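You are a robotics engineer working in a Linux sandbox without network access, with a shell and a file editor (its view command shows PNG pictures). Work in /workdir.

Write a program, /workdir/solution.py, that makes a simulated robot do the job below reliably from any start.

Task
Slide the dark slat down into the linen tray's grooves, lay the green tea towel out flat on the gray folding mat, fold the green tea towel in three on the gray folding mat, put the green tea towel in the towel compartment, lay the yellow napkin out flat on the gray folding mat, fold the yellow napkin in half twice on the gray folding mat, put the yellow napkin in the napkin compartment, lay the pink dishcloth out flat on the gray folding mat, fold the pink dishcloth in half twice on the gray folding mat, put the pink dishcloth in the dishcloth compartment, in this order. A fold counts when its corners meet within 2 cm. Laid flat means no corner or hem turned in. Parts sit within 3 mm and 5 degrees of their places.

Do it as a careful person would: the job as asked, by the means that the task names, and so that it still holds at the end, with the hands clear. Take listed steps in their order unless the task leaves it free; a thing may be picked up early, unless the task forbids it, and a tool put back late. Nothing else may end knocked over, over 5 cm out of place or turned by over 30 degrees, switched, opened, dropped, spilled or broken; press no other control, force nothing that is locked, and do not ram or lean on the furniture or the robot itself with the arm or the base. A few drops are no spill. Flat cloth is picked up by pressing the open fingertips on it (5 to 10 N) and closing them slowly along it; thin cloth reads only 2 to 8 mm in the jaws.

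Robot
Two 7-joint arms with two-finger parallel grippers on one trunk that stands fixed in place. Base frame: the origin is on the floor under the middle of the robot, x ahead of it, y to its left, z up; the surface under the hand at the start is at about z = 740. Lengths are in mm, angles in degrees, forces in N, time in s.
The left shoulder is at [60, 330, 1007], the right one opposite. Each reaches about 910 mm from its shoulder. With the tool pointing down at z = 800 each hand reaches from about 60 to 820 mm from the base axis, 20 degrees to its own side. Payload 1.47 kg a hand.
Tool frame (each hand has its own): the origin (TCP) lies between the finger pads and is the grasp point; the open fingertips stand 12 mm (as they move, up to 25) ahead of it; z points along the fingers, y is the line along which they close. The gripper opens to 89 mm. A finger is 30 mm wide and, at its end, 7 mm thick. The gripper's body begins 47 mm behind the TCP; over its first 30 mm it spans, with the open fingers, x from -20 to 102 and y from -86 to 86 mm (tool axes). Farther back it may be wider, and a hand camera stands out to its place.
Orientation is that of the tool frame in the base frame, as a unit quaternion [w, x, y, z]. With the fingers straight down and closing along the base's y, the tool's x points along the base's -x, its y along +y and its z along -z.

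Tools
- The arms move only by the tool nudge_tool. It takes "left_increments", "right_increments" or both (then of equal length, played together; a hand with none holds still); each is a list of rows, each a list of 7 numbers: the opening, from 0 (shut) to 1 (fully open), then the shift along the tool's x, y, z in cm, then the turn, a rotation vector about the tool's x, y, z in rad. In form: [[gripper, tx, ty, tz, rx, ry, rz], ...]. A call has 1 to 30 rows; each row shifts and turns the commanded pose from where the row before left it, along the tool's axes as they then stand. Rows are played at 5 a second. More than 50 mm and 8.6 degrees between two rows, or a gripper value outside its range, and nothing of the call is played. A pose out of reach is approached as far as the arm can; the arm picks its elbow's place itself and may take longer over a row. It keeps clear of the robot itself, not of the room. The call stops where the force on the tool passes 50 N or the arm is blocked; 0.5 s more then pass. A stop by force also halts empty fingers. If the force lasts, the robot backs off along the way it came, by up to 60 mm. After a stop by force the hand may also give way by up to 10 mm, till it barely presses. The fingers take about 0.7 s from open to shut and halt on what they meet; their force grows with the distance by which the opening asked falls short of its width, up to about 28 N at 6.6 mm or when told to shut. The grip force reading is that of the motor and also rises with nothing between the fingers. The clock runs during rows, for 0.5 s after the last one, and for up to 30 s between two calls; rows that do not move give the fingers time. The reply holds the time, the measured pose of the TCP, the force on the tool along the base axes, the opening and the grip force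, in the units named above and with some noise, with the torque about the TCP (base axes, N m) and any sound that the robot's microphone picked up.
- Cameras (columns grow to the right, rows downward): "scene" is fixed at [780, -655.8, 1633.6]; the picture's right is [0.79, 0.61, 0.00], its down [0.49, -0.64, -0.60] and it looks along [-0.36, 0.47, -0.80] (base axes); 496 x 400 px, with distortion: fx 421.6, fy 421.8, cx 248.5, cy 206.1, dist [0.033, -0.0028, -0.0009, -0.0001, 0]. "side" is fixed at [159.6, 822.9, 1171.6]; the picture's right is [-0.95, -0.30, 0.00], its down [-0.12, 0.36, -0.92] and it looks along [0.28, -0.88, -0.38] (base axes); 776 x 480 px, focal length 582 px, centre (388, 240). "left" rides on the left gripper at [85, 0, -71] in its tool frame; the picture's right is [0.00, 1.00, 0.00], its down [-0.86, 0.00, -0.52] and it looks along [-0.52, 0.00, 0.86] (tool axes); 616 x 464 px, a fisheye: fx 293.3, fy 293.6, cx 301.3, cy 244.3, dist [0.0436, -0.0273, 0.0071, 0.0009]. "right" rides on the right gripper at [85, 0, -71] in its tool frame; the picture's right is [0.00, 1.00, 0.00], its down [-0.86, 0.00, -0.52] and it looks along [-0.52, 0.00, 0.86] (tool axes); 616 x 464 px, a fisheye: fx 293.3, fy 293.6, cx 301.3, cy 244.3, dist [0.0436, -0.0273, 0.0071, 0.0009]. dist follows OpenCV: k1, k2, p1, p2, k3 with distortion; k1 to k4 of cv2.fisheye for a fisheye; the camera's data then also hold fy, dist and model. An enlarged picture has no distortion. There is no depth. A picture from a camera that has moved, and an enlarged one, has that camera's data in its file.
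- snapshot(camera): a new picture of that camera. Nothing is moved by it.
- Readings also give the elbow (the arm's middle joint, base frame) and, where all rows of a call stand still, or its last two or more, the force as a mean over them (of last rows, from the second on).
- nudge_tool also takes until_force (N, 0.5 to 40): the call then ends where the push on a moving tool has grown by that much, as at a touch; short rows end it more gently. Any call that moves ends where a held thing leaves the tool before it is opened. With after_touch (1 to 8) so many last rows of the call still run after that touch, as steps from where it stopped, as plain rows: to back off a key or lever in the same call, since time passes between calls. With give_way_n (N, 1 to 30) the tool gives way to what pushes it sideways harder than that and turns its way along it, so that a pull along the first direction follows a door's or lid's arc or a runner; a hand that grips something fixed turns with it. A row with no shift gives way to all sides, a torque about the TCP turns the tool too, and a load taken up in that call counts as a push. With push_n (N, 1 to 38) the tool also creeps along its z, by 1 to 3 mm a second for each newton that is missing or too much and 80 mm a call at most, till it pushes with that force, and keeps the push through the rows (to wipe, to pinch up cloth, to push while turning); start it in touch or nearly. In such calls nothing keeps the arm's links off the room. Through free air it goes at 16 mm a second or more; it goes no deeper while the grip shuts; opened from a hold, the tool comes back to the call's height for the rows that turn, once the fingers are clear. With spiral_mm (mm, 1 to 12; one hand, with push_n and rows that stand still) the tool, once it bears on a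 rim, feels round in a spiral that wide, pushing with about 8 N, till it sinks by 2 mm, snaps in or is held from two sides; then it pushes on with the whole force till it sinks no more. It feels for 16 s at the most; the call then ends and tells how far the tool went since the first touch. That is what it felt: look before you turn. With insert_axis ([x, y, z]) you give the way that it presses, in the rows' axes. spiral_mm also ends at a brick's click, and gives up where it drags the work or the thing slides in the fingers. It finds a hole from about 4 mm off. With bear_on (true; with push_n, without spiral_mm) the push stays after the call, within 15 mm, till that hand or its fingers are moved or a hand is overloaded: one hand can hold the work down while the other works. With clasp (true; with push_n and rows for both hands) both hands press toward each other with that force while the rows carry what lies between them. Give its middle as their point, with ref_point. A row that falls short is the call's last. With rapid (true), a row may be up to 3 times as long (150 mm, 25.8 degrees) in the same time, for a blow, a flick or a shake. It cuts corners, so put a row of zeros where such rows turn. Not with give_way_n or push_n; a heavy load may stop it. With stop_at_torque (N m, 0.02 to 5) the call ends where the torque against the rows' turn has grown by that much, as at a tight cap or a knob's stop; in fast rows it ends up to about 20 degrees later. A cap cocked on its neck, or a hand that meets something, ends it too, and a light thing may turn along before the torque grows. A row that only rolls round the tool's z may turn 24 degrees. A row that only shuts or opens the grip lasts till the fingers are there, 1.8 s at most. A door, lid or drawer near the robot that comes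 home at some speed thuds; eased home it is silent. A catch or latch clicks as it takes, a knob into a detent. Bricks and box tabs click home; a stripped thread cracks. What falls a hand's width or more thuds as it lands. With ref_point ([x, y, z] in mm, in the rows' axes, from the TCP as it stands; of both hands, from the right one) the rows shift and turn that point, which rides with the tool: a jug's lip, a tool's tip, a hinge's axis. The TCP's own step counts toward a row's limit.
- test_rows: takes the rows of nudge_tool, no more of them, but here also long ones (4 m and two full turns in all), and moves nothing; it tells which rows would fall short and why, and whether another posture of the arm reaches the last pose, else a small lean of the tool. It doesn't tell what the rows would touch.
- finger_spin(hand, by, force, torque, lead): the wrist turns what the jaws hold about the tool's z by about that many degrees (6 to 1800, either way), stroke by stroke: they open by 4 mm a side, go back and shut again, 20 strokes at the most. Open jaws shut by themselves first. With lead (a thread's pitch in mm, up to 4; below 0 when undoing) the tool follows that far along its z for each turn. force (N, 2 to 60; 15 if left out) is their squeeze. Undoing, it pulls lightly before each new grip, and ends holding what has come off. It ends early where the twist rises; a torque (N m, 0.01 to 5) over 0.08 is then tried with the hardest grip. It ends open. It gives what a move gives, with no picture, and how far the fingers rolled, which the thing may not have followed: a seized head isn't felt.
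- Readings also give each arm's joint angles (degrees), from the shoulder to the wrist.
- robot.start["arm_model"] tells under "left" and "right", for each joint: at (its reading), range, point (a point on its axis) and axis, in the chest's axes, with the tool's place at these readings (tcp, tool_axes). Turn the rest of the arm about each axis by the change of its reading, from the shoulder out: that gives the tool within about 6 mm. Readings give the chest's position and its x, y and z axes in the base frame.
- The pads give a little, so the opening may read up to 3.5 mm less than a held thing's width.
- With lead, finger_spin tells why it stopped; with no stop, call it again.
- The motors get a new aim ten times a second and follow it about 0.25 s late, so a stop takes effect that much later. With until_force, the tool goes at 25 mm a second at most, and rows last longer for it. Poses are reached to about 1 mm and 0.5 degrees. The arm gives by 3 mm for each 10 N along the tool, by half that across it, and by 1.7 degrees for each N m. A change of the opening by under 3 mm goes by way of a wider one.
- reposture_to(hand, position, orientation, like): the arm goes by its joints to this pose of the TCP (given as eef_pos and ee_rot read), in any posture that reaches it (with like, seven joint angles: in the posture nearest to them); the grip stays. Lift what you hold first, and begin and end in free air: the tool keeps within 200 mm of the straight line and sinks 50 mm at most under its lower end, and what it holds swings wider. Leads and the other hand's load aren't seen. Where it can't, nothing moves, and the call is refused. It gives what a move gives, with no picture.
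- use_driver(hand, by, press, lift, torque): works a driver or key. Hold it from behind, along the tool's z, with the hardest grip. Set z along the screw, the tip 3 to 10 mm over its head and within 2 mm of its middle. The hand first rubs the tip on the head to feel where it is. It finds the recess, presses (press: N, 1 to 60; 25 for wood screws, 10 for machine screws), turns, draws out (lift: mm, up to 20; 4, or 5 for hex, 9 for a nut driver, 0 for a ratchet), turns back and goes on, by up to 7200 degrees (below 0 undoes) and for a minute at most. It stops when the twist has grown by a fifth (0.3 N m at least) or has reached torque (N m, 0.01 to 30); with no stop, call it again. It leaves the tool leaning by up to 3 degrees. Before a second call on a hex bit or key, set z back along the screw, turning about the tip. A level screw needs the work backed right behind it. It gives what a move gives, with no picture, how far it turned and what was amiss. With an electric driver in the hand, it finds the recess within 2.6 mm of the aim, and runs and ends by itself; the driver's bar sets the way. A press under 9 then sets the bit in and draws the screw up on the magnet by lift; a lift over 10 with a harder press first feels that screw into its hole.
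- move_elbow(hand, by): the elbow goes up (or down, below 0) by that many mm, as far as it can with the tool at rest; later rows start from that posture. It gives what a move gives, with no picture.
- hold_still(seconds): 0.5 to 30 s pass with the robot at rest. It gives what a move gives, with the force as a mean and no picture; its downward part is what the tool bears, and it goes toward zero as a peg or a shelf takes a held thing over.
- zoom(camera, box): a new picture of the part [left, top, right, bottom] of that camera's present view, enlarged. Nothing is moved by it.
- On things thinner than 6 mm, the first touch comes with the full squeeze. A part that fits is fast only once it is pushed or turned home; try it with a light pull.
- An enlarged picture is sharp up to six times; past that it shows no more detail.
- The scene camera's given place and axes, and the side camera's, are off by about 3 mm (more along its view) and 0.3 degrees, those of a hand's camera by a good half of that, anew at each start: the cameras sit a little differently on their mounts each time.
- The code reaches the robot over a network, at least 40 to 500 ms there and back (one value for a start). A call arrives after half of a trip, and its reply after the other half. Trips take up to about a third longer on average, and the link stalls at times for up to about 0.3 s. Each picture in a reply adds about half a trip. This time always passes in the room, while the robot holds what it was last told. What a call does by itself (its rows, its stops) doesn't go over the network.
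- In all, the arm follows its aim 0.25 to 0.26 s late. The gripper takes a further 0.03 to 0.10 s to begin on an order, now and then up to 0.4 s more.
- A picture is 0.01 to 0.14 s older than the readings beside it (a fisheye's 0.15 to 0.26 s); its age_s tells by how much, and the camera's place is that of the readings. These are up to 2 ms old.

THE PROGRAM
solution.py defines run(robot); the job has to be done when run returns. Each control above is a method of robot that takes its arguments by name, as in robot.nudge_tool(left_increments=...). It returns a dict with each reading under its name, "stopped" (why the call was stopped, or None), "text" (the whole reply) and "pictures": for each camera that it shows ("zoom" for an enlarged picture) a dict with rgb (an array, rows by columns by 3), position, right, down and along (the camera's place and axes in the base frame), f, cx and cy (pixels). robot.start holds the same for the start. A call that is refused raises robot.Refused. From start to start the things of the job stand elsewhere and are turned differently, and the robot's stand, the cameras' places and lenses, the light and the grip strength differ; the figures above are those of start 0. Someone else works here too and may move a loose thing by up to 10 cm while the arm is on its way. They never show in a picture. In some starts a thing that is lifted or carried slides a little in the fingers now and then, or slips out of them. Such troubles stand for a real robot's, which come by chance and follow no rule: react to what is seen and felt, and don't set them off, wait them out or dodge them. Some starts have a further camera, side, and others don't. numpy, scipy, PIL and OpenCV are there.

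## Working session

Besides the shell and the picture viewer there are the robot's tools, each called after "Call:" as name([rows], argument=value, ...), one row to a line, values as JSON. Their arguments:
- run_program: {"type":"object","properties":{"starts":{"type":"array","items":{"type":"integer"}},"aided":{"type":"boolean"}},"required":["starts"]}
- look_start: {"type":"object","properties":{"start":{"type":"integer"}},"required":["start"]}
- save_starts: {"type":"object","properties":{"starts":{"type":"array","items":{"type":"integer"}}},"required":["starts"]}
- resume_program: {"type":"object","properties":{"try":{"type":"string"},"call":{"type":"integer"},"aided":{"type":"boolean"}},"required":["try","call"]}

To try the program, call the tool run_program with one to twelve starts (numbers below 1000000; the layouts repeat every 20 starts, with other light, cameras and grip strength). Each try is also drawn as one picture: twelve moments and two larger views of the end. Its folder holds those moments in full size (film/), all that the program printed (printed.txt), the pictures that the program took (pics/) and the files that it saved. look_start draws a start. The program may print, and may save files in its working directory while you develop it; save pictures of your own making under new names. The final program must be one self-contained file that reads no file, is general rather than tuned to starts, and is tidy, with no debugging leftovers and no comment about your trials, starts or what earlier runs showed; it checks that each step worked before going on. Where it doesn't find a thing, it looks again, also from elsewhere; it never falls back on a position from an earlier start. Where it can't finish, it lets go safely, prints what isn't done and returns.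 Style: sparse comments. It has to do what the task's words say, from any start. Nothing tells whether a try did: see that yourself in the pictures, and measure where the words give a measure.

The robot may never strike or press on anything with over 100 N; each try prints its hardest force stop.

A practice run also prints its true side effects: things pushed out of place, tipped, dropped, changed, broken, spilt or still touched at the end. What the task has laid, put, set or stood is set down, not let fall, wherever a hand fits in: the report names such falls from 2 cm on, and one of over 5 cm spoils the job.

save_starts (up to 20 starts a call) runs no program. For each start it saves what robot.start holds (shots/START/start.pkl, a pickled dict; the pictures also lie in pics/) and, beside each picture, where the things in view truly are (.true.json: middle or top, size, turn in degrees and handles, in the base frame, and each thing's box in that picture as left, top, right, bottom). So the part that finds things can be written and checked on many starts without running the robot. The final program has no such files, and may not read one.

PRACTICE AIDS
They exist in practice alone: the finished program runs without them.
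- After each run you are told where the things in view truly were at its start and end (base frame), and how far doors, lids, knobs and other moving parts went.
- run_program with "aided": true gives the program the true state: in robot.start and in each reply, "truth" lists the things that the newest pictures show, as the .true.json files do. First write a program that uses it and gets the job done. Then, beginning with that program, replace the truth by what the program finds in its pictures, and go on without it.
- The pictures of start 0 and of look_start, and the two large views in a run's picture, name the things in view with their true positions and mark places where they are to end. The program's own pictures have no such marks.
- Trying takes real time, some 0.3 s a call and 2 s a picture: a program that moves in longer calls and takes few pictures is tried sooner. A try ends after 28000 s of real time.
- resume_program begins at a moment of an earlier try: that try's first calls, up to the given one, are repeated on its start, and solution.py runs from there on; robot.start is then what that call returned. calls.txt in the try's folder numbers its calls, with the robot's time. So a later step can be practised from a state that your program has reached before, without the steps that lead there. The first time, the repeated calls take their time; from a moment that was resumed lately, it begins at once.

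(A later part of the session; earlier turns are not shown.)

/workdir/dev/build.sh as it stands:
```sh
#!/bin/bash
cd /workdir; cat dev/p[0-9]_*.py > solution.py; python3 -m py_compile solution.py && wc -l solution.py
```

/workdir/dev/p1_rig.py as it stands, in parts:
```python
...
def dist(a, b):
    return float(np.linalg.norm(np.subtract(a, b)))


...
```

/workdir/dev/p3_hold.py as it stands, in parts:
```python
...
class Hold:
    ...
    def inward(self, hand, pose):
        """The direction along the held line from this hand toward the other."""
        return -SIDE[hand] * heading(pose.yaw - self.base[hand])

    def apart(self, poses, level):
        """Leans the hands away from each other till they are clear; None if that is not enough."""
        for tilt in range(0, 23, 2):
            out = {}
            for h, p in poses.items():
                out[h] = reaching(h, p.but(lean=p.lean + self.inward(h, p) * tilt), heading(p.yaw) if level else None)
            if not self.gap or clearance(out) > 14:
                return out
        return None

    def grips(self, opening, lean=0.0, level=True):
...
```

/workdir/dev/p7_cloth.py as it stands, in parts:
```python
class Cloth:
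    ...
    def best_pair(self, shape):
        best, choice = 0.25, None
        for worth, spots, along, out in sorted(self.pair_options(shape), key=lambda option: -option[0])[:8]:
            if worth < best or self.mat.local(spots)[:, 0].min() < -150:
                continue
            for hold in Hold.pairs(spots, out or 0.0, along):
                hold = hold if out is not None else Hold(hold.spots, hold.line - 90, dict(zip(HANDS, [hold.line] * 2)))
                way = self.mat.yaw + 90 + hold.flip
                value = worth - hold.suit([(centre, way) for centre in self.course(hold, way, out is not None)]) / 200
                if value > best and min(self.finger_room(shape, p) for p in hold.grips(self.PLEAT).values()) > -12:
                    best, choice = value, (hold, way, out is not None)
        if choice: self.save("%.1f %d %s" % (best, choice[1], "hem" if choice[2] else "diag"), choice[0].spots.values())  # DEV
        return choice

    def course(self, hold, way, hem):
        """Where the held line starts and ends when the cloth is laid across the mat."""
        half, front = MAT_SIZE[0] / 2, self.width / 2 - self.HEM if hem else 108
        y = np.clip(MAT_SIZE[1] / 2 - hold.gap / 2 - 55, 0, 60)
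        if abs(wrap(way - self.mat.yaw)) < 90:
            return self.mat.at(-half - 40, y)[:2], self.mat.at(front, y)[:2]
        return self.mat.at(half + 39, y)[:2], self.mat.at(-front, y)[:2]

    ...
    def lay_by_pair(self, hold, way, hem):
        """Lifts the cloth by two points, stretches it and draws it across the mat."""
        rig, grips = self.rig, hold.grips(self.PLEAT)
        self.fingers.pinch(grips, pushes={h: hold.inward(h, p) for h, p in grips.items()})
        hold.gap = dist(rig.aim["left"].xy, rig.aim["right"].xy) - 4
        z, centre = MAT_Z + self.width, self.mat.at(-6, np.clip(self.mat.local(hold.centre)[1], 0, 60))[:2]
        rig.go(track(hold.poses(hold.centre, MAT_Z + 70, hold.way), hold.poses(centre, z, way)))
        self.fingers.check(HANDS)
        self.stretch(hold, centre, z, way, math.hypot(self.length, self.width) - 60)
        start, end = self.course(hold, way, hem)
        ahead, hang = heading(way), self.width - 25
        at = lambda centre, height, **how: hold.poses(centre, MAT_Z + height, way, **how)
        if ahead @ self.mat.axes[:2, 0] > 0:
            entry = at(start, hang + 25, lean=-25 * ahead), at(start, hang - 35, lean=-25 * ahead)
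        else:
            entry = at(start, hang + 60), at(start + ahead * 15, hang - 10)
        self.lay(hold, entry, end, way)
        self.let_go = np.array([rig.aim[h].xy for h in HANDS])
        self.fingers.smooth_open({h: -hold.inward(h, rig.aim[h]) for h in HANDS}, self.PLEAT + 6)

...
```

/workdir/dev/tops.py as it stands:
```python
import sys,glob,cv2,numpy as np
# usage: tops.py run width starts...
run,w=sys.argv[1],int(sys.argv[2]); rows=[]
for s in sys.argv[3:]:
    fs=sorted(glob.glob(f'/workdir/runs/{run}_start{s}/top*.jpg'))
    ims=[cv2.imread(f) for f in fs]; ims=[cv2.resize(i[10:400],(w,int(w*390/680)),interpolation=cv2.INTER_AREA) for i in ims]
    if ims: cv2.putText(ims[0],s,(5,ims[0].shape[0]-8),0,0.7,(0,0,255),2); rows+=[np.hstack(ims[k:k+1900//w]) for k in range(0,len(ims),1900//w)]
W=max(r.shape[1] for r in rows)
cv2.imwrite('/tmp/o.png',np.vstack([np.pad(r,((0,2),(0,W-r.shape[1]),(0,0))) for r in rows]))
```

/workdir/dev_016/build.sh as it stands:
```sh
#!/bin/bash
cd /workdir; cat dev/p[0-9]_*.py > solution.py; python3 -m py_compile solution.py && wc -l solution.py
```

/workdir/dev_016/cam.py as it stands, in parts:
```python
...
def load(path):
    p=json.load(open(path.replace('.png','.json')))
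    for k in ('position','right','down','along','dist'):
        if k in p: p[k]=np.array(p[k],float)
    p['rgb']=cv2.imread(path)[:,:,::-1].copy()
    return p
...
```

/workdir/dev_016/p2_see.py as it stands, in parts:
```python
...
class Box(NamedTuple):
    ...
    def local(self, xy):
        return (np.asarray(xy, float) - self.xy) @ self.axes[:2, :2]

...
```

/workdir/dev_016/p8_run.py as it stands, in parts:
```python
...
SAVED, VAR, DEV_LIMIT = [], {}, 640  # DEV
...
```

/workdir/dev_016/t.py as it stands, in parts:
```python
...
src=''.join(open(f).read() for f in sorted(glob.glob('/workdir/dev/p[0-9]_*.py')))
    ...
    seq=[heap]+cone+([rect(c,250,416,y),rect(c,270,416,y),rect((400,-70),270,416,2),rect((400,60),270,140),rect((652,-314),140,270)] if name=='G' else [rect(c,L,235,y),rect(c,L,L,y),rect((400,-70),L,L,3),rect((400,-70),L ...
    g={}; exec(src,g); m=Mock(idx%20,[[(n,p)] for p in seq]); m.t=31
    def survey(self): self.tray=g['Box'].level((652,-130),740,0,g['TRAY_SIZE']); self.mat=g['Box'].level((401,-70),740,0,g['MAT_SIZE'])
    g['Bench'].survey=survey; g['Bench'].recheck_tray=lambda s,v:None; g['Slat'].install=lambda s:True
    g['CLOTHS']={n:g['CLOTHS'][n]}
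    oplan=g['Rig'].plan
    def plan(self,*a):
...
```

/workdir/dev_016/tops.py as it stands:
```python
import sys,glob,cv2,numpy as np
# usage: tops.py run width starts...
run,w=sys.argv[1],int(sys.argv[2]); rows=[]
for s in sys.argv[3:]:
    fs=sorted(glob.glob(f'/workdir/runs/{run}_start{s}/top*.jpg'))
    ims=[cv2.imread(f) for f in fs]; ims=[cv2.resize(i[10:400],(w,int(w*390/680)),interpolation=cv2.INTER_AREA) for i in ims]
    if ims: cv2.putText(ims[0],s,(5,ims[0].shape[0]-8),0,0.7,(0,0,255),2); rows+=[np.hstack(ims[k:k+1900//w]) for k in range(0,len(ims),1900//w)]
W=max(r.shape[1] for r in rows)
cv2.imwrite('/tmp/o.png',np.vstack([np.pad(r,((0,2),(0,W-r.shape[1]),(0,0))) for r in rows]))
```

View /tmp/o.png

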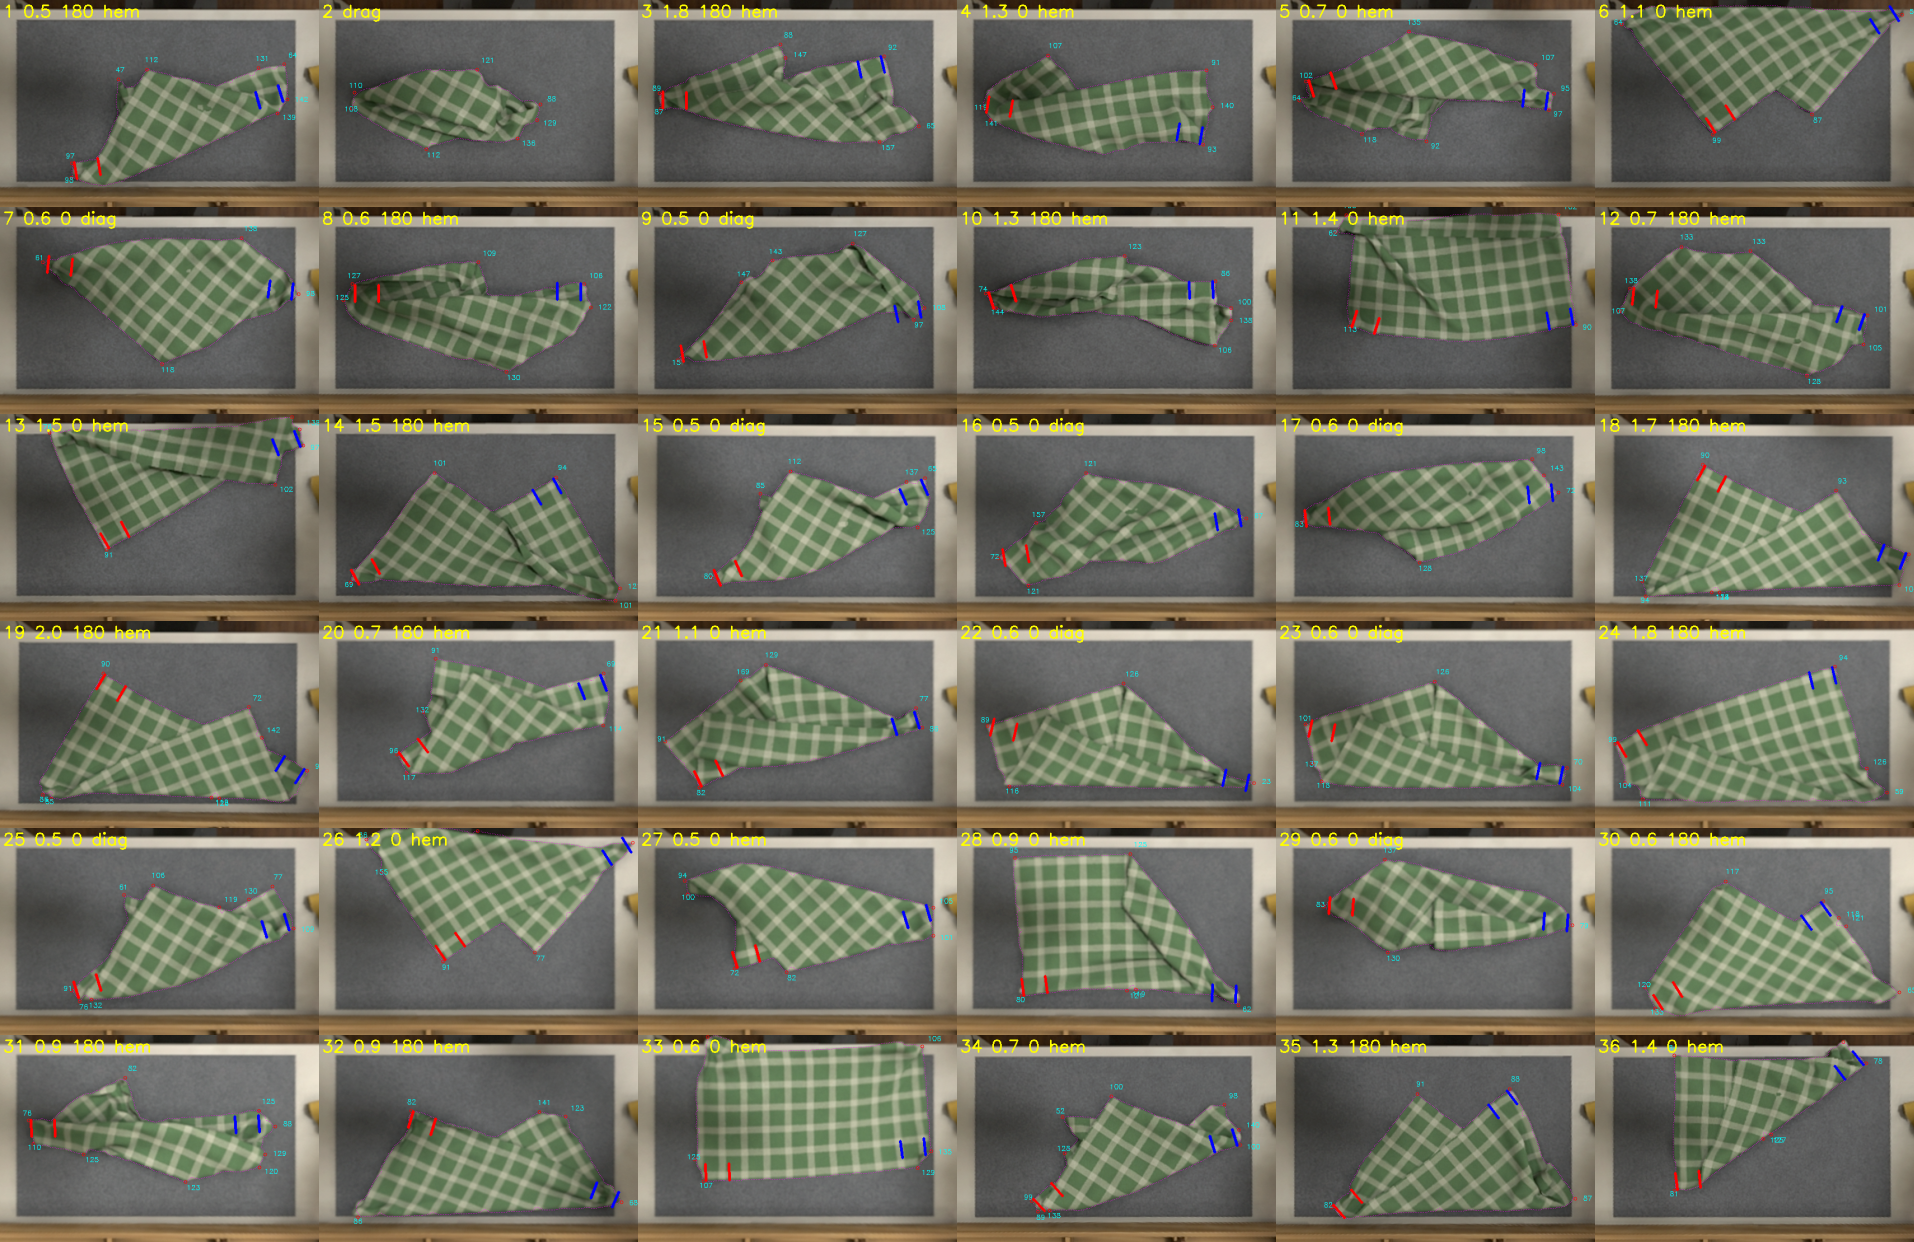

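```bash
cd /workdir; python3 dev/pairs.py yellow 'runs/01[12]_start*' 0 0.95; cp /tmp/o.png /tmp/o1.png;  python3 dev/pairs.py pink 'runs/01[12]_start*' 0 0.95; python3 -c "
import cv2,numpy as np
a=cv2.imread('/tmp/o1.png');b=cv2.imread('/tmp/o.png');cv2.imwrite('/tmp/o.png',np.vstack([a[:621],b[:621]]))"
```

```text
(no output)
```

View /tmp/o.png

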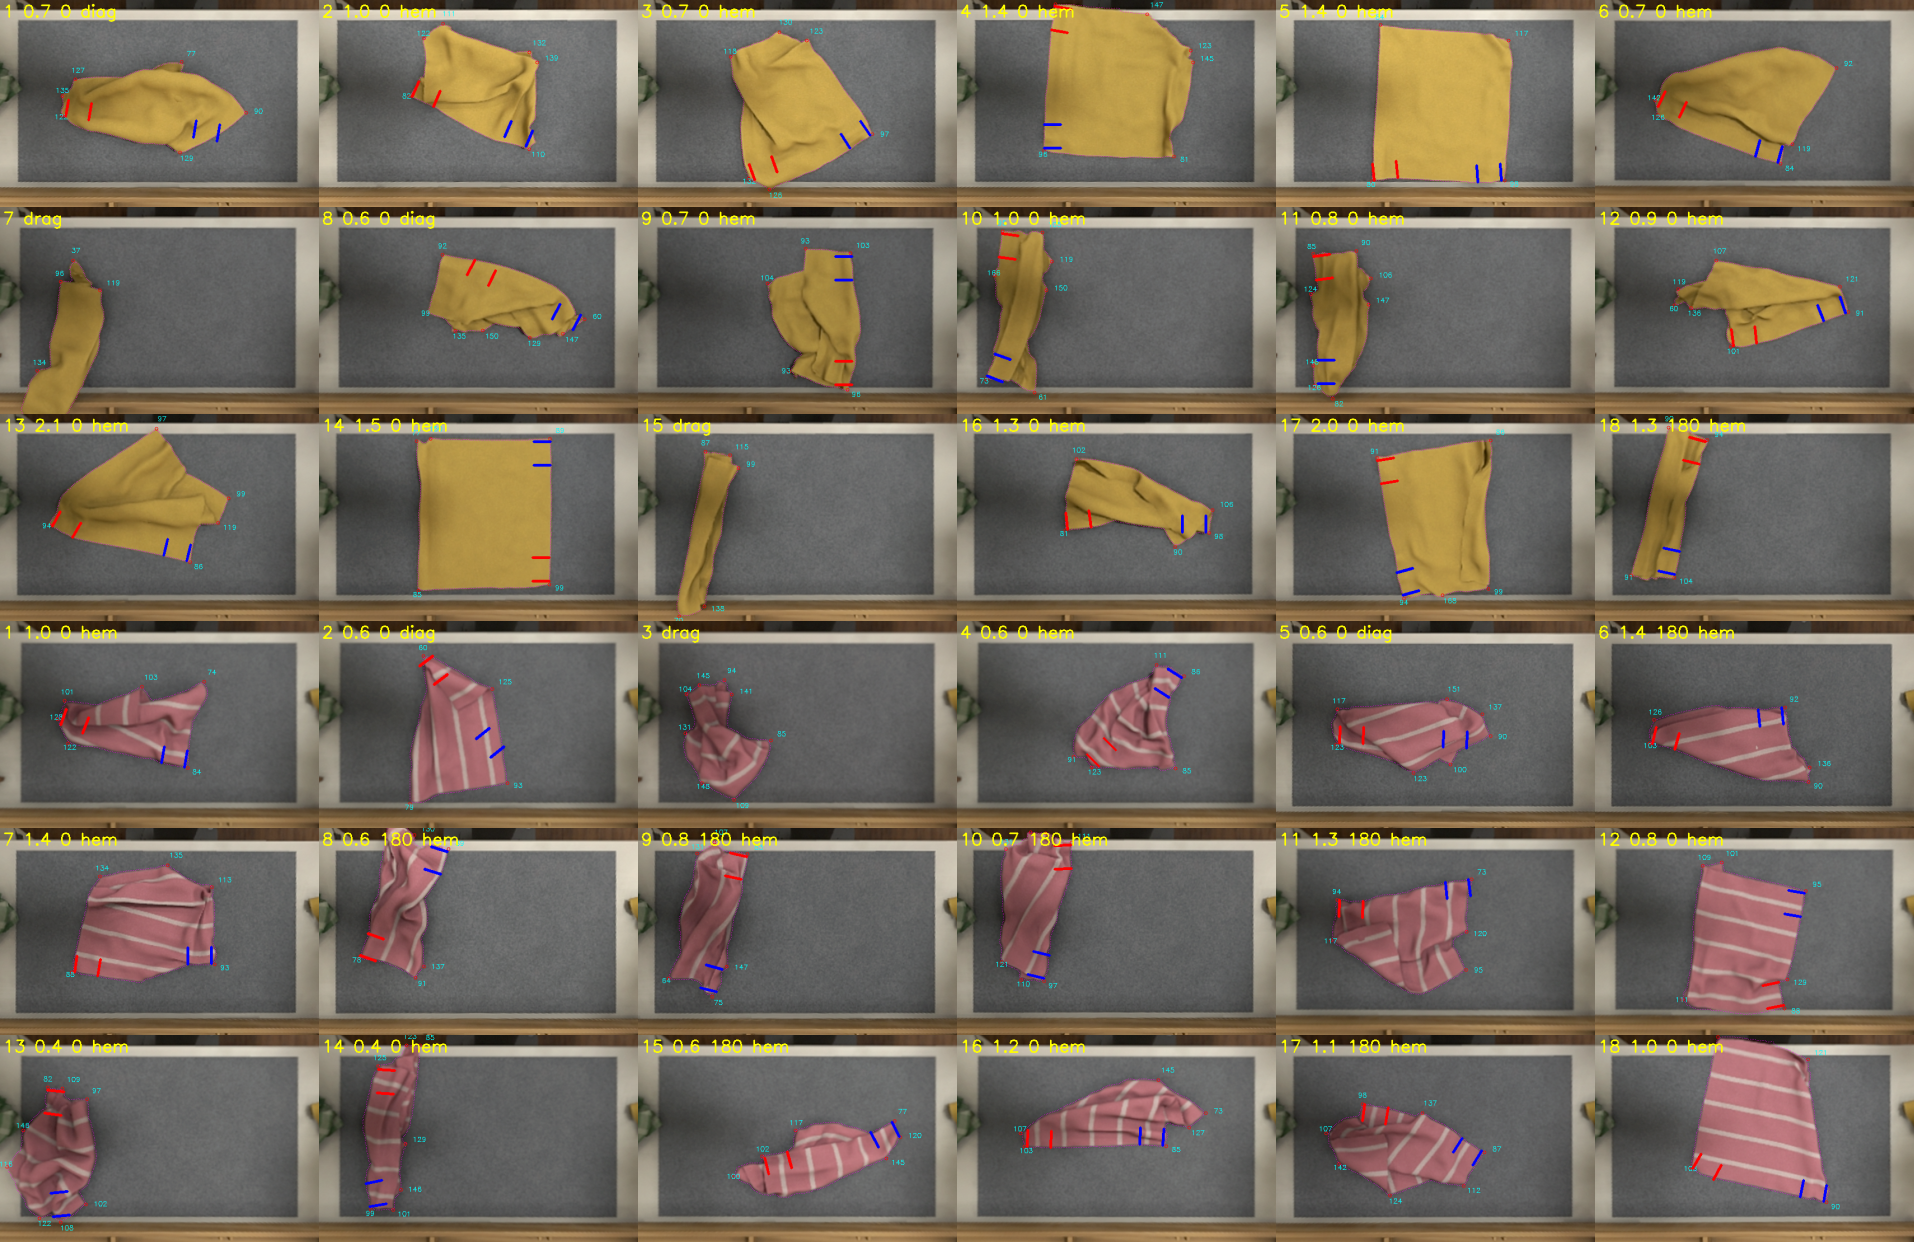

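```bash
cd /workdir; python3 - <<'E'
def sub(f,a,b,n=1):
    s=open(f).read(); assert s.count(a)>=1,(f,a); open(f,'w').write(s.replace(a,b) if n==0 else s.replace(a,b,n))
f='dev/p7_cloth.py'
sub(f,"pushes={h: hold.inward(h, p) for h, p in grips.items()})","pushes={h: hold.inward(h, p) for h, p in grips.items()} if hold.gap > 192 else None)")
sub(f,'''        start, end = self.course(hold, way, hem)
        ahead, hang''','''        if hold.gap > self.length - 45:
            hem, way, hold.flip = False, self.mat.yaw, -90
        start, end = self.course(hold, way, hem)
        ahead, hang''')
sub(f,"            if worth < best or self.mat.local(spots)[:, 0].min() < -150:","            if worth < best or self.mat.local(spots)[:, 0].min() < -150 or dist(*spots) < 145:")
f='dev/t.py'
sub(f,"    g['CLOTHS']={n:g['CLOTHS'][n]}\n","    g['CLOTHS']={n:g['CLOTHS'][n]}; g['Cloth'].trials=(lambda s,a,b,o=g['Cloth'].trials: o(s,a,b) and setattr(m,'opened',False) is None) if idx<3 else (lambda s,a,b:False)\n")
sub(f,"g={}; exec(src,g)","g={}; exec(src.replace('{\"green\": jobs[1:2], \"yellow\": jobs[2:], \"pink\": jobs[:1:-1]}[VAR[\"cloth\"]]','jobs[1:]'),g)")
E
python3 dev/t.py 0 15 2>&1 | cut -c1-330; cat > dev/vars.py <<'E'
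import pickle,glob,numpy as np
for f in sorted(glob.glob('/workdir/shots/*/start.pkl'),key=lambda f:int(f.split('/')[-2])):
    s=pickle.load(open(f,'rb')); rng=np.random.default_rng(int(abs(s["left_eef_pos"][0] * 10 + s["pictures"]["left"]["position"][1] * 100)))
    print(f.split('/')[-2],int(rng.choice([0, 44, 56])), str(rng.choice(["shove", "top"])), str(rng.choice(['green','yellow','pink'])),'side' in s['pictures'],end=' | ')
E
python3 dev/vars.py; dev/build.sh
```

```text
262 done en tea towel
== 0 green 264 6 7 ['drag', 'drag', '2.2 0 hem', 'crease', 'crease', 'top 66 10', 'sym 46 10', 'top 66 15', 'top 66 10', 'shove 46 15', 'top 66 15', 'top 46 10', 'top 60 9', 'STOWED']
255 done ellow napkin
== 1 yellow 258 7 8 ['drag', '0.7 180 hem', '1.9 0 hem', 'crease', 'crease', 'shove 46 10', 'top 46 6', 'sym 46 6', 'top 44 9', 'sym 66 6', 'top 66 6', 'sym 66 15', 'top 50 9', 'STOWED']
256 done nk dishcloth
== 2 pink 258 7 8 ['drag', '2.0 0 hem', '2.0 0 hem', 'crease', 'crease', 'top 46 6', 'top 66 10', 'shove 46 15', 'crease', 'shove 66 10', 'top 46 15', 'top 66 15', 'top 50 9', 'STOWED']
159 done en tea towel
== 3 green 161 6 7 ['drag', '0.5 0 diag', '2.2 0 hem', '2.1 180 hem', 'crease', 'shove 60 9', 'STOWED']
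136 yellow the hands would meet
170 done ellow napkin
== 4 yellow 172 7 8 ['drag', '1.9 180 hem', '1.9 0 hem', 'crease', 'crease', 'crease', 'top 50 9', 'STOWED']
173 done nk dishcloth
== 5 pink 175 7 8 ['drag', '0.6 180 hem', '1.9 0 hem', 'crease', 'crease', 'top 44 9', 'top 50 9', 'STOWED']
235 done en tea towel
== 6 green 237 9 10 ['drag', 'drag', 'drag', 'drag', 'drag', '2.2 0 hem', '2.1 180 hem', 'crease', 'top 60 9', 'STOWED']
233 done ellow napkin
== 7 yellow 236 10 11 ['drag', '0.7 180 hem', '0.6 180 hem', 'drag', 'drag', '1.9 0 hem', 'crease', 'crease', 'top 44 9', 'top 50 9', 'STOWED']
241 done nk dishcloth
== 8 pink 243 10 11 ['drag', '2.0 0 hem', '0.3 180 hem', 'drag', 'drag', '2.0 0 hem', '2.2 0 hem', 'crease', 'crease', 'shove 50 9', 'STOWED']
229 done en tea towel
== 9 green 231 9 10 ['drag', '0.5 0 diag', 'drag', '0.4 0 diag', 'drag', '2.2 0 hem', '2.1 180 hem', 'crease', 'top 60 9', 'STOWED']
202 yellow the hands would meet
235 done ellow napkin
== 10 yellow 238 10 11 ['drag', '1.9 0 hem', '1.4 180 hem', 'drag', 'drag', '1.9 0 hem', 'crease', 'crease', 'crease', 'top 50 9', 'STOWED']
236 done nk dishcloth
== 11 pink 239 10 11 ['drag', '0.6 180 hem', 'drag', 'drag', '0.3 180 hem', '1.9 0 hem', 'crease', 'crease', 'crease', 'top 50 9', 'STOWED']
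232 done en tea towel
== 12 green 234 9 10 ['drag', 'drag', 'drag', 'drag', 'drag', '2.2 0 hem', 'crease', 'crease', 'shove 60 9', 'STOWED']
235 done ellow napkin
== 13 yellow 238 10 11 ['drag', '0.7 180 hem', '0.7 180 hem', 'drag', '1.4 0 hem', '2.0 0 hem', 'crease', 'crease', 'shove 44 9', 'shove 50 9', 'STOWED']
234 done nk dishcloth
== 14 pink 236 10 11 ['drag', '1.8 0 hem', '1.3 180 hem', 'drag', '0.8 0 hem', '2.0 0 hem', 'crease', 'crease', 'crease', 'shove 50 9', 'STOWED']
0 56 top green True | 1 0 top green True | 2 44 top green True | 3 44 shove yellow True | 4 56 top green True | 5 0 top green True | 6 56 top green True | 7 0 top yellow True | 8 44 shove yellow True | 9 44 top green True | 10 56 top green True | 11 56 top pink True | 12 56 shove green True | 13 0 shove green True | 14 56 shove green True | 15 0 top pink True | 16 56 top green True | 17 44 top green True | 18 56 shove green True | 19 0 shove yellow True | 30 44 shove yellow True | 34 44 shove yellow True | 35 56 shove pink True | 36 44 shove pink True | 37 56 shove yellow True | 38 56 shove yellow True | 39 44 top green True | 40 0 top green True | 41 0 top green True | 42 44 top green True | 43 56 shove green True | 44 56 top yellow True | 45 56 top pink True | 46 0 top yellow True | 47 56 top green True | 48 44 shove green True | 49 56 shove green True | 50 56 shove yellow True | 51 44 shove green True | 52 0 shove pink True | 1667 solution.py
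```

```bash
cd /workdir; python3 dev/t.py 4 5 >/dev/null 2>&1; grep -B8 -A2 "SETBACK" /tmp/mk/log.txt | cut -c1-220
```

```text
STATE yellow 1 129
SAVE 5 crease
  130.6 n6 l [400, -25, 837, 90, 0, -20, 56] err [0.0, -0.0, 0.0, -0.0] F [0.0, 0.0, 0.0] w 56.0 q [0, 0, 0, 0, 0, 0, 0] | r [400, -115, 837, -270, 0, 20, 56] err [0.0, -0.0, -0.0, 0.0] F [0.0, 0.0, 0.0] w 56.0 q [0, 0, 
  132.6 n7 l [400, -25, 746, 90, 0, -20, 56] err [0.0, -0.0, 0.0, -0.0] F [0.0, 0.0, 6.0] w 56.0 q [0, 0, 0, 0, 0, 0, 0] | r [400, -115, 746, -270, 0, 20, 56] err [0.0, -0.0, -0.0, 0.0] F [0.0, 0.0, 6.0] w 56.0 q [0, 0, 
PRESS [('left', np.float64(6.0)), ('right', np.float64(6.0))]
  134.8 n8 l [400, -23, 749, 90, 0, -20, 0] err [0.0, -0.0, 0.0, -0.0] F [0.0, 0.0, 6.0] w 4.0 q [0, 0, 0, 0, 0, 0, 0] | r [400, -114, 749, -270, 0, 20, 0] err [0.0, -0.0, -0.0, 0.0] F [0.0, 0.0, 6.0] w 4.0 q [0, 0, 0, 0
PINCH [('left', 4.0), ('right', 4.0)]
  136.0 n3 l [400, -25, 873, 90, 0, -20, 0] err [0.0, -0.0, 0.0, -0.0] F [0.0, 0.0, 0.0] w 4.0 q [0, 0, 0, 0, 0, 0, 0] | r [400, -115, 873, -270, 0, 20, 0] err [0.0, -0.0, -0.0, 0.0] F [0.0, 0.0, 0.0] w 4.0 q [0, 0, 0, 0
SETBACK the hands would meet
  137.2 n3 l [400, -25, 876, 90, 0, -20, 40] err [0.0, -0.0, 0.0, -0.0] F [0.0, 0.0, 0.0] w 40.0 q [0, 0, 0, 0, 0, 0, 0] 
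  139.4 n8 l [400, 480, 1050, 180, 0, 0, 40] err [0.0, 0.0, 0.0, 0.0] F [0.0, 0.0, 0.0] w 40.0 q [0, 0, 0, 0, 0, 0, 0] 
```

```bash
cd /workdir; sed -i 's/for tilt in range(0, 23, 2):/for tilt in range(0, 27, 2):/' dev/p3_hold.py; python3 dev/t.py 4 5 | cut -c1-200; dev/build.sh
```

```text
161 done ellow napkin
== 4 yellow 164 7 8 ['drag', '1.9 180 hem', '1.9 0 hem', 'crease', 'crease', 'crease', 'top 50 9', 'STOWED']
1667 solution.py
```

Call:
run_program(starts=[0,1,12,13,3,7,19,46,11,15,36,52])

```text
start 0: the program ran to its end; ended at 388 s after 190 calls; force stops 1, the hardest at 52 N; side effects: none; picture: runs/017_start0/film.png
truly, at the start (base frame, mm): dark slat middle [469.0, -489.0, 773.0], turned -6.0 degrees; green tea towel middle [374.0, -418.0, 758.0]; gray folding mat top [401.0, -70.0, 743.0], turned -90.0 degrees; towel compartment top [652.0, -314.0, 746.0], turned -90.0 degrees; yellow napkin middle [387.0, 293.0, 759.0]; napkin compartment top [652.0, -53.0, 746.0], turned -90.0 degrees; pink dishcloth middle [540.0, 346.0, 756.0]; dishcloth compartment top [652.0, 131.0, 746.0], turned -90.0 degrees; linen tray middle [652.0, -130.0, 761.0], turned -90.0 degrees; slat stand middle [469.0, -489.0, 751.0], turned -6.0 degrees
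truly, at the end (base frame, mm): dark slat middle [469.0, -489.0, 773.0], turned -6.0 degrees; green tea towel middle [468.0, -42.0, 749.0]; gray folding mat top [401.0, -70.0, 743.0], turned -90.0 degrees; towel compartment top [652.0, -314.0, 746.0], turned -90.0 degrees; yellow napkin middle [370.0, 297.0, 758.0]; napkin compartment top [652.0, -53.0, 746.0], turned -90.0 degrees; pink dishcloth middle [540.0, 346.0, 756.0]; dishcloth compartment top [652.0, 131.0, 746.0], turned -90.0 degrees; slat stand middle [469.0, -489.0, 751.0], turned -6.0 degrees; linen tray middle [652.0, -130.0, 761.0], turned -90.0 degrees
178 green stopped in row 9 (right hand): the force on the tool passed its limit 
Not done: folding and putting away the green tea towel

start 1: the program ran to its end; ended at 407 s after 167 calls; force stops 0; side effects: none; picture: runs/017_start1/film.png
truly, at the start (base frame, mm): dark slat middle [500.0, -452.0, 773.0], turned 17.0 degrees; green tea towel middle [374.0, -418.0, 758.0]; gray folding mat top [401.0, -70.0, 743.0], turned -90.0 degrees; towel compartment top [652.0, -314.0, 746.0], turned -90.0 degrees; yellow napkin middle [387.0, 293.0, 759.0]; napkin compartment top [652.0, -53.0, 746.0], turned -90.0 degrees; pink dishcloth middle [540.0, 346.0, 756.0]; dishcloth compartment top [652.0, 131.0, 746.0], turned -90.0 degrees; linen tray middle [652.0, -130.0, 761.0], turned -90.0 degrees; slat stand middle [500.0, -452.0, 751.0], turned 17.0 degrees
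truly, at the end (base frame, mm): dark slat middle [500.0, -452.0, 773.0], turned 17.0 degrees; green tea towel middle [401.0, -78.0, 754.0]; gray folding mat top [401.0, -70.0, 743.0], turned -90.0 degrees; towel compartment top [652.0, -314.0, 746.0], turned -90.0 degrees; yellow napkin middle [387.0, 293.0, 759.0]; napkin compartment top [652.0, -53.0, 746.0], turned -90.0 degrees; pink dishcloth middle [540.0, 346.0, 756.0]; dishcloth compartment top [652.0, 131.0, 746.0], turned -90.0 degrees; slat stand middle [500.0, -452.0, 751.0], turned 17.0 degrees; linen tray middle [652.0, -130.0, 761.0], turned -90.0 degrees
Not done: folding and putting away the green tea towel

start 12: the program ran to its end; ended at 396 s after 198 calls; force stops 0; side effects: none; picture: runs/017_start12/film.png
truly, at the start (base frame, mm): dark slat middle [479.0, -466.0, 773.0], turned -20.0 degrees; green tea towel middle [374.0, -418.0, 758.0]; gray folding mat top [401.0, -70.0, 743.0], turned -90.0 degrees; towel compartment top [652.0, -314.0, 746.0], turned -90.0 degrees; yellow napkin middle [387.0, 293.0, 759.0]; napkin compartment top [652.0, -53.0, 746.0], turned -90.0 degrees; pink dishcloth middle [541.0, 346.0, 756.0]; dishcloth compartment top [652.0, 131.0, 746.0], turned -90.0 degrees; linen tray middle [652.0, -130.0, 761.0], turned -90.0 degrees; slat stand middle [479.0, -466.0, 751.0], turned -20.0 degrees
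truly, at the end (base frame, mm): dark slat middle [479.0, -466.0, 773.0], turned -20.0 degrees; green tea towel middle [390.0, 101.0, 747.0]; gray folding mat top [401.0, -70.0, 743.0], turned -90.0 degrees; towel compartment top [652.0, -314.0, 746.0], turned -90.0 degrees; yellow napkin middle [387.0, 293.0, 759.0]; napkin compartment top [652.0, -53.0, 746.0], turned -90.0 degrees; pink dishcloth middle [541.0, 346.0, 756.0]; dishcloth compartment top [652.0, 131.0, 746.0], turned -90.0 degrees; slat stand middle [479.0, -466.0, 751.0], turned -20.0 degrees; linen tray middle [652.0, -130.0, 761.0], turned -90.0 degrees
370 green a hand could not get to its place
Not done: folding and putting away the green tea towel

start 13: the program ran to its end; ended at 389 s after 206 calls; force stops 1, the hardest at 50 N; side effects: none; picture: runs/017_start13/film.png
truly, at the start (base frame, mm): dark slat middle [498.0, -494.0, 773.0], turned 18.0 degrees; green tea towel middle [374.0, -418.0, 758.0]; gray folding mat top [401.0, -70.0, 743.0], turned -90.0 degrees; towel compartment top [652.0, -314.0, 746.0], turned -90.0 degrees; yellow napkin middle [387.0, 293.0, 759.0]; napkin compartment top [652.0, -53.0, 746.0], turned -90.0 degrees; pink dishcloth middle [540.0, 346.0, 756.0]; dishcloth compartment top [652.0, 131.0, 746.0], turned -90.0 degrees; linen tray middle [652.0, -130.0, 761.0], turned -90.0 degrees; slat stand middle [498.0, -494.0, 751.0], turned 18.0 degrees
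truly, at the end (base frame, mm): dark slat middle [498.0, -494.0, 773.0], turned 18.0 degrees; green tea towel middle [406.0, -48.0, 745.0]; gray folding mat top [401.0, -70.0, 743.0], turned -90.0 degrees; towel compartment top [652.0, -314.0, 746.0], turned -90.0 degrees; yellow napkin middle [387.0, 293.0, 759.0]; napkin compartment top [652.0, -53.0, 746.0], turned -90.0 degrees; pink dishcloth middle [540.0, 346.0, 756.0]; dishcloth compartment top [652.0, 131.0, 746.0], turned -90.0 degrees; slat stand middle [498.0, -494.0, 751.0], turned 18.0 degrees; linen tray middle [652.0, -130.0, 761.0], turned -90.0 degrees
158 green stopped in row 6 (right hand): the force on the tool passed its limit 
Not done: folding and putting away the green tea towel

start 3: the program ran to its end; ended at 412 s after 190 calls; force stops 0; side effects: none; picture: runs/017_start3/film.png
truly, at the start (base frame, mm): dark slat middle [469.0, -459.0, 773.0], turned 10.0 degrees; green tea towel middle [374.0, -418.0, 758.0]; gray folding mat top [401.0, -70.0, 743.0], turned -90.0 degrees; towel compartment top [652.0, -314.0, 746.0], turned -90.0 degrees; yellow napkin middle [387.0, 293.0, 759.0]; napkin compartment top [652.0, -53.0, 746.0], turned -90.0 degrees; pink dishcloth middle [540.0, 346.0, 756.0]; dishcloth compartment top [652.0, 131.0, 746.0], turned -90.0 degrees; linen tray middle [652.0, -130.0, 761.0], turned -90.0 degrees
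truly, at the end (base frame, mm): dark slat middle [469.0, -459.0, 773.0], turned 10.0 degrees; green tea towel middle [374.0, -418.0, 758.0]; gray folding mat top [401.0, -70.0, 743.0], turned -90.0 degrees; towel compartment top [652.0, -314.0, 746.0], turned -90.0 degrees; yellow napkin middle [365.0, -100.0, 755.0]; napkin compartment top [652.0, -53.0, 746.0], turned -90.0 degrees; pink dishcloth middle [540.0, 347.0, 756.0]; dishcloth compartment top [652.0, 131.0, 746.0], turned -90.0 degrees; slat stand middle [469.0, -459.0, 751.0], turned 10.0 degrees; linen tray middle [652.0, -130.0, 761.0], turned -90.0 degrees
360 yellow the cloth slipped out
Not done: folding and putting away the yellow napkin

start 7: the program ran to its end; ended at 388 s after 202 calls; force stops 0; side effects: none; picture: runs/017_start7/film.png
truly, at the start (base frame, mm): dark slat middle [476.0, -466.0, 773.0], turned -8.0 degrees; green tea towel middle [374.0, -418.0, 758.0]; gray folding mat top [401.0, -70.0, 743.0], turned -90.0 degrees; towel compartment top [652.0, -314.0, 746.0], turned -90.0 degrees; yellow napkin middle [387.0, 293.0, 759.0]; napkin compartment top [652.0, -53.0, 746.0], turned -90.0 degrees; pink dishcloth middle [540.0, 346.0, 756.0]; dishcloth compartment top [652.0, 131.0, 746.0], turned -90.0 degrees; linen tray middle [652.0, -130.0, 761.0], turned -90.0 degrees; slat stand middle [476.0, -466.0, 751.0], turned -8.0 degrees
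truly, at the end (base frame, mm): dark slat middle [476.0, -466.0, 773.0], turned -8.0 degrees; green tea towel middle [374.0, -418.0, 758.0]; gray folding mat top [401.0, -70.0, 743.0], turned -90.0 degrees; towel compartment top [652.0, -314.0, 746.0], turned -90.0 degrees; yellow napkin middle [409.0, 0.0, 745.0]; napkin compartment top [652.0, -53.0, 746.0], turned -90.0 degrees; pink dishcloth middle [540.0, 346.0, 756.0]; dishcloth compartment top [652.0, 131.0, 746.0], turned -90.0 degrees; slat stand middle [476.0, -466.0, 751.0], turned -8.0 degrees; linen tray middle [652.0, -130.0, 761.0], turned -90.0 degrees
19 yellow stopped in row 11 (left hand): the held thing left the tool; the comma
Not done: folding and putting away the yellow napkin

start 19: the program ran to its end; ended at 391 s after 212 calls; force stops 0; side effects: none; picture: runs/017_start19/film.png
truly, at the start (base frame, mm): dark slat middle [493.0, -455.0, 773.0], turned 24.0 degrees; green tea towel middle [374.0, -418.0, 758.0]; gray folding mat top [401.0, -70.0, 743.0], turned -90.0 degrees; towel compartment top [652.0, -314.0, 746.0], turned -90.0 degrees; yellow napkin middle [387.0, 293.0, 759.0]; napkin compartment top [652.0, -53.0, 746.0], turned -90.0 degrees; pink dishcloth middle [540.0, 346.0, 756.0]; dishcloth compartment top [652.0, 131.0, 746.0], turned -90.0 degrees; slat stand middle [493.0, -455.0, 751.0], turned 24.0 degrees; linen tray middle [652.0, -130.0, 761.0], turned -90.0 degrees
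truly, at the end (base frame, mm): dark slat middle [493.0, -455.0, 773.0], turned 24.0 degrees; green tea towel middle [374.0, -418.0, 758.0]; gray folding mat top [401.0, -70.0, 743.0], turned -90.0 degrees; towel compartment top [652.0, -314.0, 746.0], turned -90.0 degrees; yellow napkin middle [393.0, -16.0, 745.0]; napkin compartment top [652.0, -53.0, 746.0], turned -90.0 degrees; pink dishcloth middle [541.0, 347.0, 756.0]; dishcloth compartment top [652.0, 131.0, 746.0], turned -90.0 degrees; slat stand middle [493.0, -455.0, 751.0], turned 24.0 degrees; linen tray middle [652.0, -130.0, 761.0], turned -90.0 degrees
Not done: folding and putting away the yellow napkin

start 46: the program ran to its end; ended at 396 s after 202 calls; force stops 0; side effects: none; picture: runs/017_start46/film.png
truly, at the start (base frame, mm): dark slat middle [486.0, -482.0, 773.0], turned 18.0 degrees; green tea towel middle [374.0, -418.0, 758.0]; gray folding mat top [401.0, -70.0, 743.0], turned -90.0 degrees; towel compartment top [652.0, -314.0, 746.0], turned -90.0 degrees; yellow napkin middle [387.0, 293.0, 759.0]; napkin compartment top [652.0, -53.0, 746.0], turned -90.0 degrees; pink dishcloth middle [540.0, 346.0, 756.0]; dishcloth compartment top [652.0, 131.0, 746.0], turned -90.0 degrees; linen tray middle [652.0, -130.0, 761.0], turned -90.0 degrees; slat stand middle [486.0, -482.0, 751.0], turned 18.0 degrees
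truly, at the end (base frame, mm): dark slat middle [486.0, -482.0, 773.0], turned 18.0 degrees; green tea towel middle [374.0, -418.0, 757.0]; gray folding mat top [401.0, -70.0, 743.0], turned -90.0 degrees; towel compartment top [655.0, -313.0, 746.0], turned -91.0 degrees; yellow napkin middle [391.0, -36.0, 752.0]; napkin compartment top [658.0, -52.0, 746.0], turned -91.0 degrees; pink dishcloth middle [540.0, 346.0, 756.0]; dishcloth compartment top [660.0, 132.0, 746.0], turned -91.0 degrees; slat stand middle [486.0, -482.0, 751.0], turned 18.0 degrees; linen tray middle [657.0, -129.0, 761.0], turned -91.0 degrees
376 yellow the cloth slipped out
Not done: folding and putting away the yellow napkin

start 11: the program ran to its end; ended at 391 s after 174 calls; force stops 0; side effects: none; picture: runs/017_start11/film.png
truly, at the start (base frame, mm): dark slat middle [491.0, -431.0, 773.0], turned -7.0 degrees; green tea towel middle [374.0, -418.0, 758.0]; gray folding mat top [401.0, -70.0, 743.0], turned -90.0 degrees; towel compartment top [652.0, -314.0, 746.0], turned -90.0 degrees; yellow napkin middle [387.0, 293.0, 759.0]; napkin compartment top [652.0, -53.0, 746.0], turned -90.0 degrees; pink dishcloth middle [540.0, 346.0, 756.0]; dishcloth compartment top [652.0, 131.0, 746.0], turned -90.0 degrees; linen tray middle [652.0, -130.0, 761.0], turned -90.0 degrees; slat stand middle [491.0, -431.0, 751.0], turned -7.0 degrees
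truly, at the end (base frame, mm): dark slat middle [491.0, -431.0, 773.0], turned -7.0 degrees; green tea towel middle [374.0, -418.0, 758.0]; gray folding mat top [401.0, -70.0, 743.0], turned -90.0 degrees; towel compartment top [652.0, -314.0, 746.0], turned -90.0 degrees; yellow napkin middle [387.0, 293.0, 759.0]; napkin compartment top [652.0, -53.0, 746.0], turned -90.0 degrees; pink dishcloth middle [399.0, -9.0, 745.0]; dishcloth compartment top [652.0, 131.0, 746.0], turned -90.0 degrees; slat stand middle [491.0, -431.0, 751.0], turned -7.0 degrees; linen tray middle [652.0, -130.0, 761.0], turned -90.0 degrees
Not done: folding and putting away the pink dishcloth

start 15: the program ran to its end; ended at 392 s after 189 calls; force stops 0; side effects: none; picture: runs/017_start15/film.png
truly, at the start (base frame, mm): dark slat middle [489.0, -475.0, 773.0], turned 33.0 degrees; green tea towel middle [374.0, -418.0, 758.0]; gray folding mat top [401.0, -70.0, 743.0], turned -90.0 degrees; towel compartment top [652.0, -314.0, 746.0], turned -90.0 degrees; yellow napkin middle [387.0, 293.0, 759.0]; napkin compartment top [652.0, -53.0, 746.0], turned -90.0 degrees; pink dishcloth middle [540.0, 346.0, 756.0]; dishcloth compartment top [652.0, 131.0, 746.0], turned -90.0 degrees; linen tray middle [652.0, -130.0, 761.0], turned -90.0 degrees; slat stand middle [489.0, -475.0, 751.0], turned 33.0 degrees
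truly, at the end (base frame, mm): dark slat middle [489.0, -475.0, 773.0], turned 33.0 degrees; green tea towel middle [374.0, -418.0, 758.0]; gray folding mat top [401.0, -70.0, 743.0], turned -90.0 degrees; towel compartment top [652.0, -314.0, 746.0], turned -90.0 degrees; yellow napkin middle [387.0, 293.0, 759.0]; napkin compartment top [652.0, -53.0, 746.0], turned -90.0 degrees; pink dishcloth middle [463.0, -20.0, 749.0]; dishcloth compartment top [652.0, 131.0, 746.0], turned -90.0 degrees; slat stand middle [489.0, -475.0, 751.0], turned 33.0 degrees; linen tray middle [652.0, -130.0, 761.0], turned -90.0 degrees
99 pink stopped in row 4 (right hand): the held thing left the tool; the comma
Not done: folding and putting away the pink dishcloth

start 36: the program ran to its end; ended at 403 s after 214 calls; force stops 0; side effects: none; picture: runs/017_start36/film.png
truly, at the start (base frame, mm): dark slat middle [489.0, -473.0, 773.0], turned -27.0 degrees; green tea towel middle [374.0, -418.0, 758.0]; gray folding mat top [401.0, -70.0, 743.0], turned -90.0 degrees; towel compartment top [652.0, -314.0, 746.0], turned -90.0 degrees; yellow napkin middle [387.0, 293.0, 759.0]; napkin compartment top [652.0, -53.0, 746.0], turned -90.0 degrees; pink dishcloth middle [540.0, 346.0, 756.0]; dishcloth compartment top [652.0, 131.0, 746.0], turned -90.0 degrees; linen tray middle [652.0, -130.0, 761.0], turned -90.0 degrees; slat stand middle [489.0, -473.0, 751.0], turned -27.0 degrees
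truly, at the end (base frame, mm): dark slat middle [489.0, -473.0, 773.0], turned -27.0 degrees; green tea towel middle [374.0, -418.0, 758.0]; gray folding mat top [401.0, -70.0, 743.0], turned -90.0 degrees; towel compartment top [652.0, -314.0, 746.0], turned -90.0 degrees; yellow napkin middle [387.0, 293.0, 759.0]; napkin compartment top [652.0, -53.0, 746.0], turned -90.0 degrees; pink dishcloth middle [408.0, -37.0, 750.0]; dishcloth compartment top [652.0, 131.0, 746.0], turned -90.0 degrees; slat stand middle [489.0, -473.0, 751.0], turned -27.0 degrees; linen tray middle [652.0, -130.0, 761.0], turned -90.0 degrees
267 pink stopped in row 3 (left hand): the held thing left the tool; the comman
Not done: folding and putting away the pink dishcloth

start 52: the program ran to its end; ended at 394 s after 218 calls; force stops 0; side effects: none; picture: runs/017_start52/film.png
truly, at the start (base frame, mm): dark slat middle [480.0, -465.0, 773.0], turned -20.0 degrees; green tea towel middle [374.0, -418.0, 758.0]; gray folding mat top [401.0, -70.0, 743.0], turned -90.0 degrees; towel compartment top [652.0, -314.0, 746.0], turned -90.0 degrees; yellow napkin middle [387.0, 293.0, 759.0]; napkin compartment top [652.0, -53.0, 746.0], turned -90.0 degrees; pink dishcloth middle [540.0, 346.0, 756.0]; dishcloth compartment top [652.0, 131.0, 746.0], turned -90.0 degrees; linen tray middle [652.0, -130.0, 761.0], turned -90.0 degrees; slat stand middle [480.0, -465.0, 751.0], turned -20.0 degrees
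truly, at the end (base frame, mm): dark slat middle [480.0, -465.0, 773.0], turned -20.0 degrees; green tea towel middle [374.0, -418.0, 758.0]; gray folding mat top [401.0, -70.0, 743.0], turned -90.0 degrees; towel compartment top [652.0, -314.0, 746.0], turned -90.0 degrees; yellow napkin middle [387.0, 293.0, 759.0]; napkin compartment top [652.0, -53.0, 746.0], turned -90.0 degrees; pink dishcloth middle [339.0, -10.0, 750.0]; dishcloth compartment top [652.0, 131.0, 746.0], turned -90.0 degrees; slat stand middle [480.0, -465.0, 751.0], turned -20.0 degrees; linen tray middle [652.0, -130.0, 761.0], turned -90.0 degrees
61 pink the cloth slipped out
88 pink the fingers closed on nothing
183 pink a hand could not get to its place
344 pink a hand could not get to its place
Not done: folding and putting away the pink dishcloth
```

```bash
cd /workdir; python3 dev/tops.py 017 237 0 1 12 13; grep -h TRIAL runs/017_*/log.txt | sort
```

```text
TRIAL green 3 sym 66 6 w 6.7 6.7 left 0.13
TRIAL green 3 sym 66 6 w 9.3 8.6 left 0.99
TRIAL green 3 top 46 10 w 2.2 2.2 left 0.99
TRIAL green 3 top 46 10 w 2.4 2.4 left 0.96
TRIAL green 3 top 46 10 w 6.8 4.6 left 0.64
TRIAL green 3 top 46 10 w 7.9 7.9 left 0.53
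TRIAL pink 2 sym 66 10 w 7.6 2.7 left 0.87
TRIAL pink 2 top 66 6 w 3.5 3.5 left 0.00
TRIAL yellow 2 top 66 10 w 2.9 2.9 left 0.07
TRIAL yellow 2 top 66 6 w 9.7 9.3 left 0.14
```

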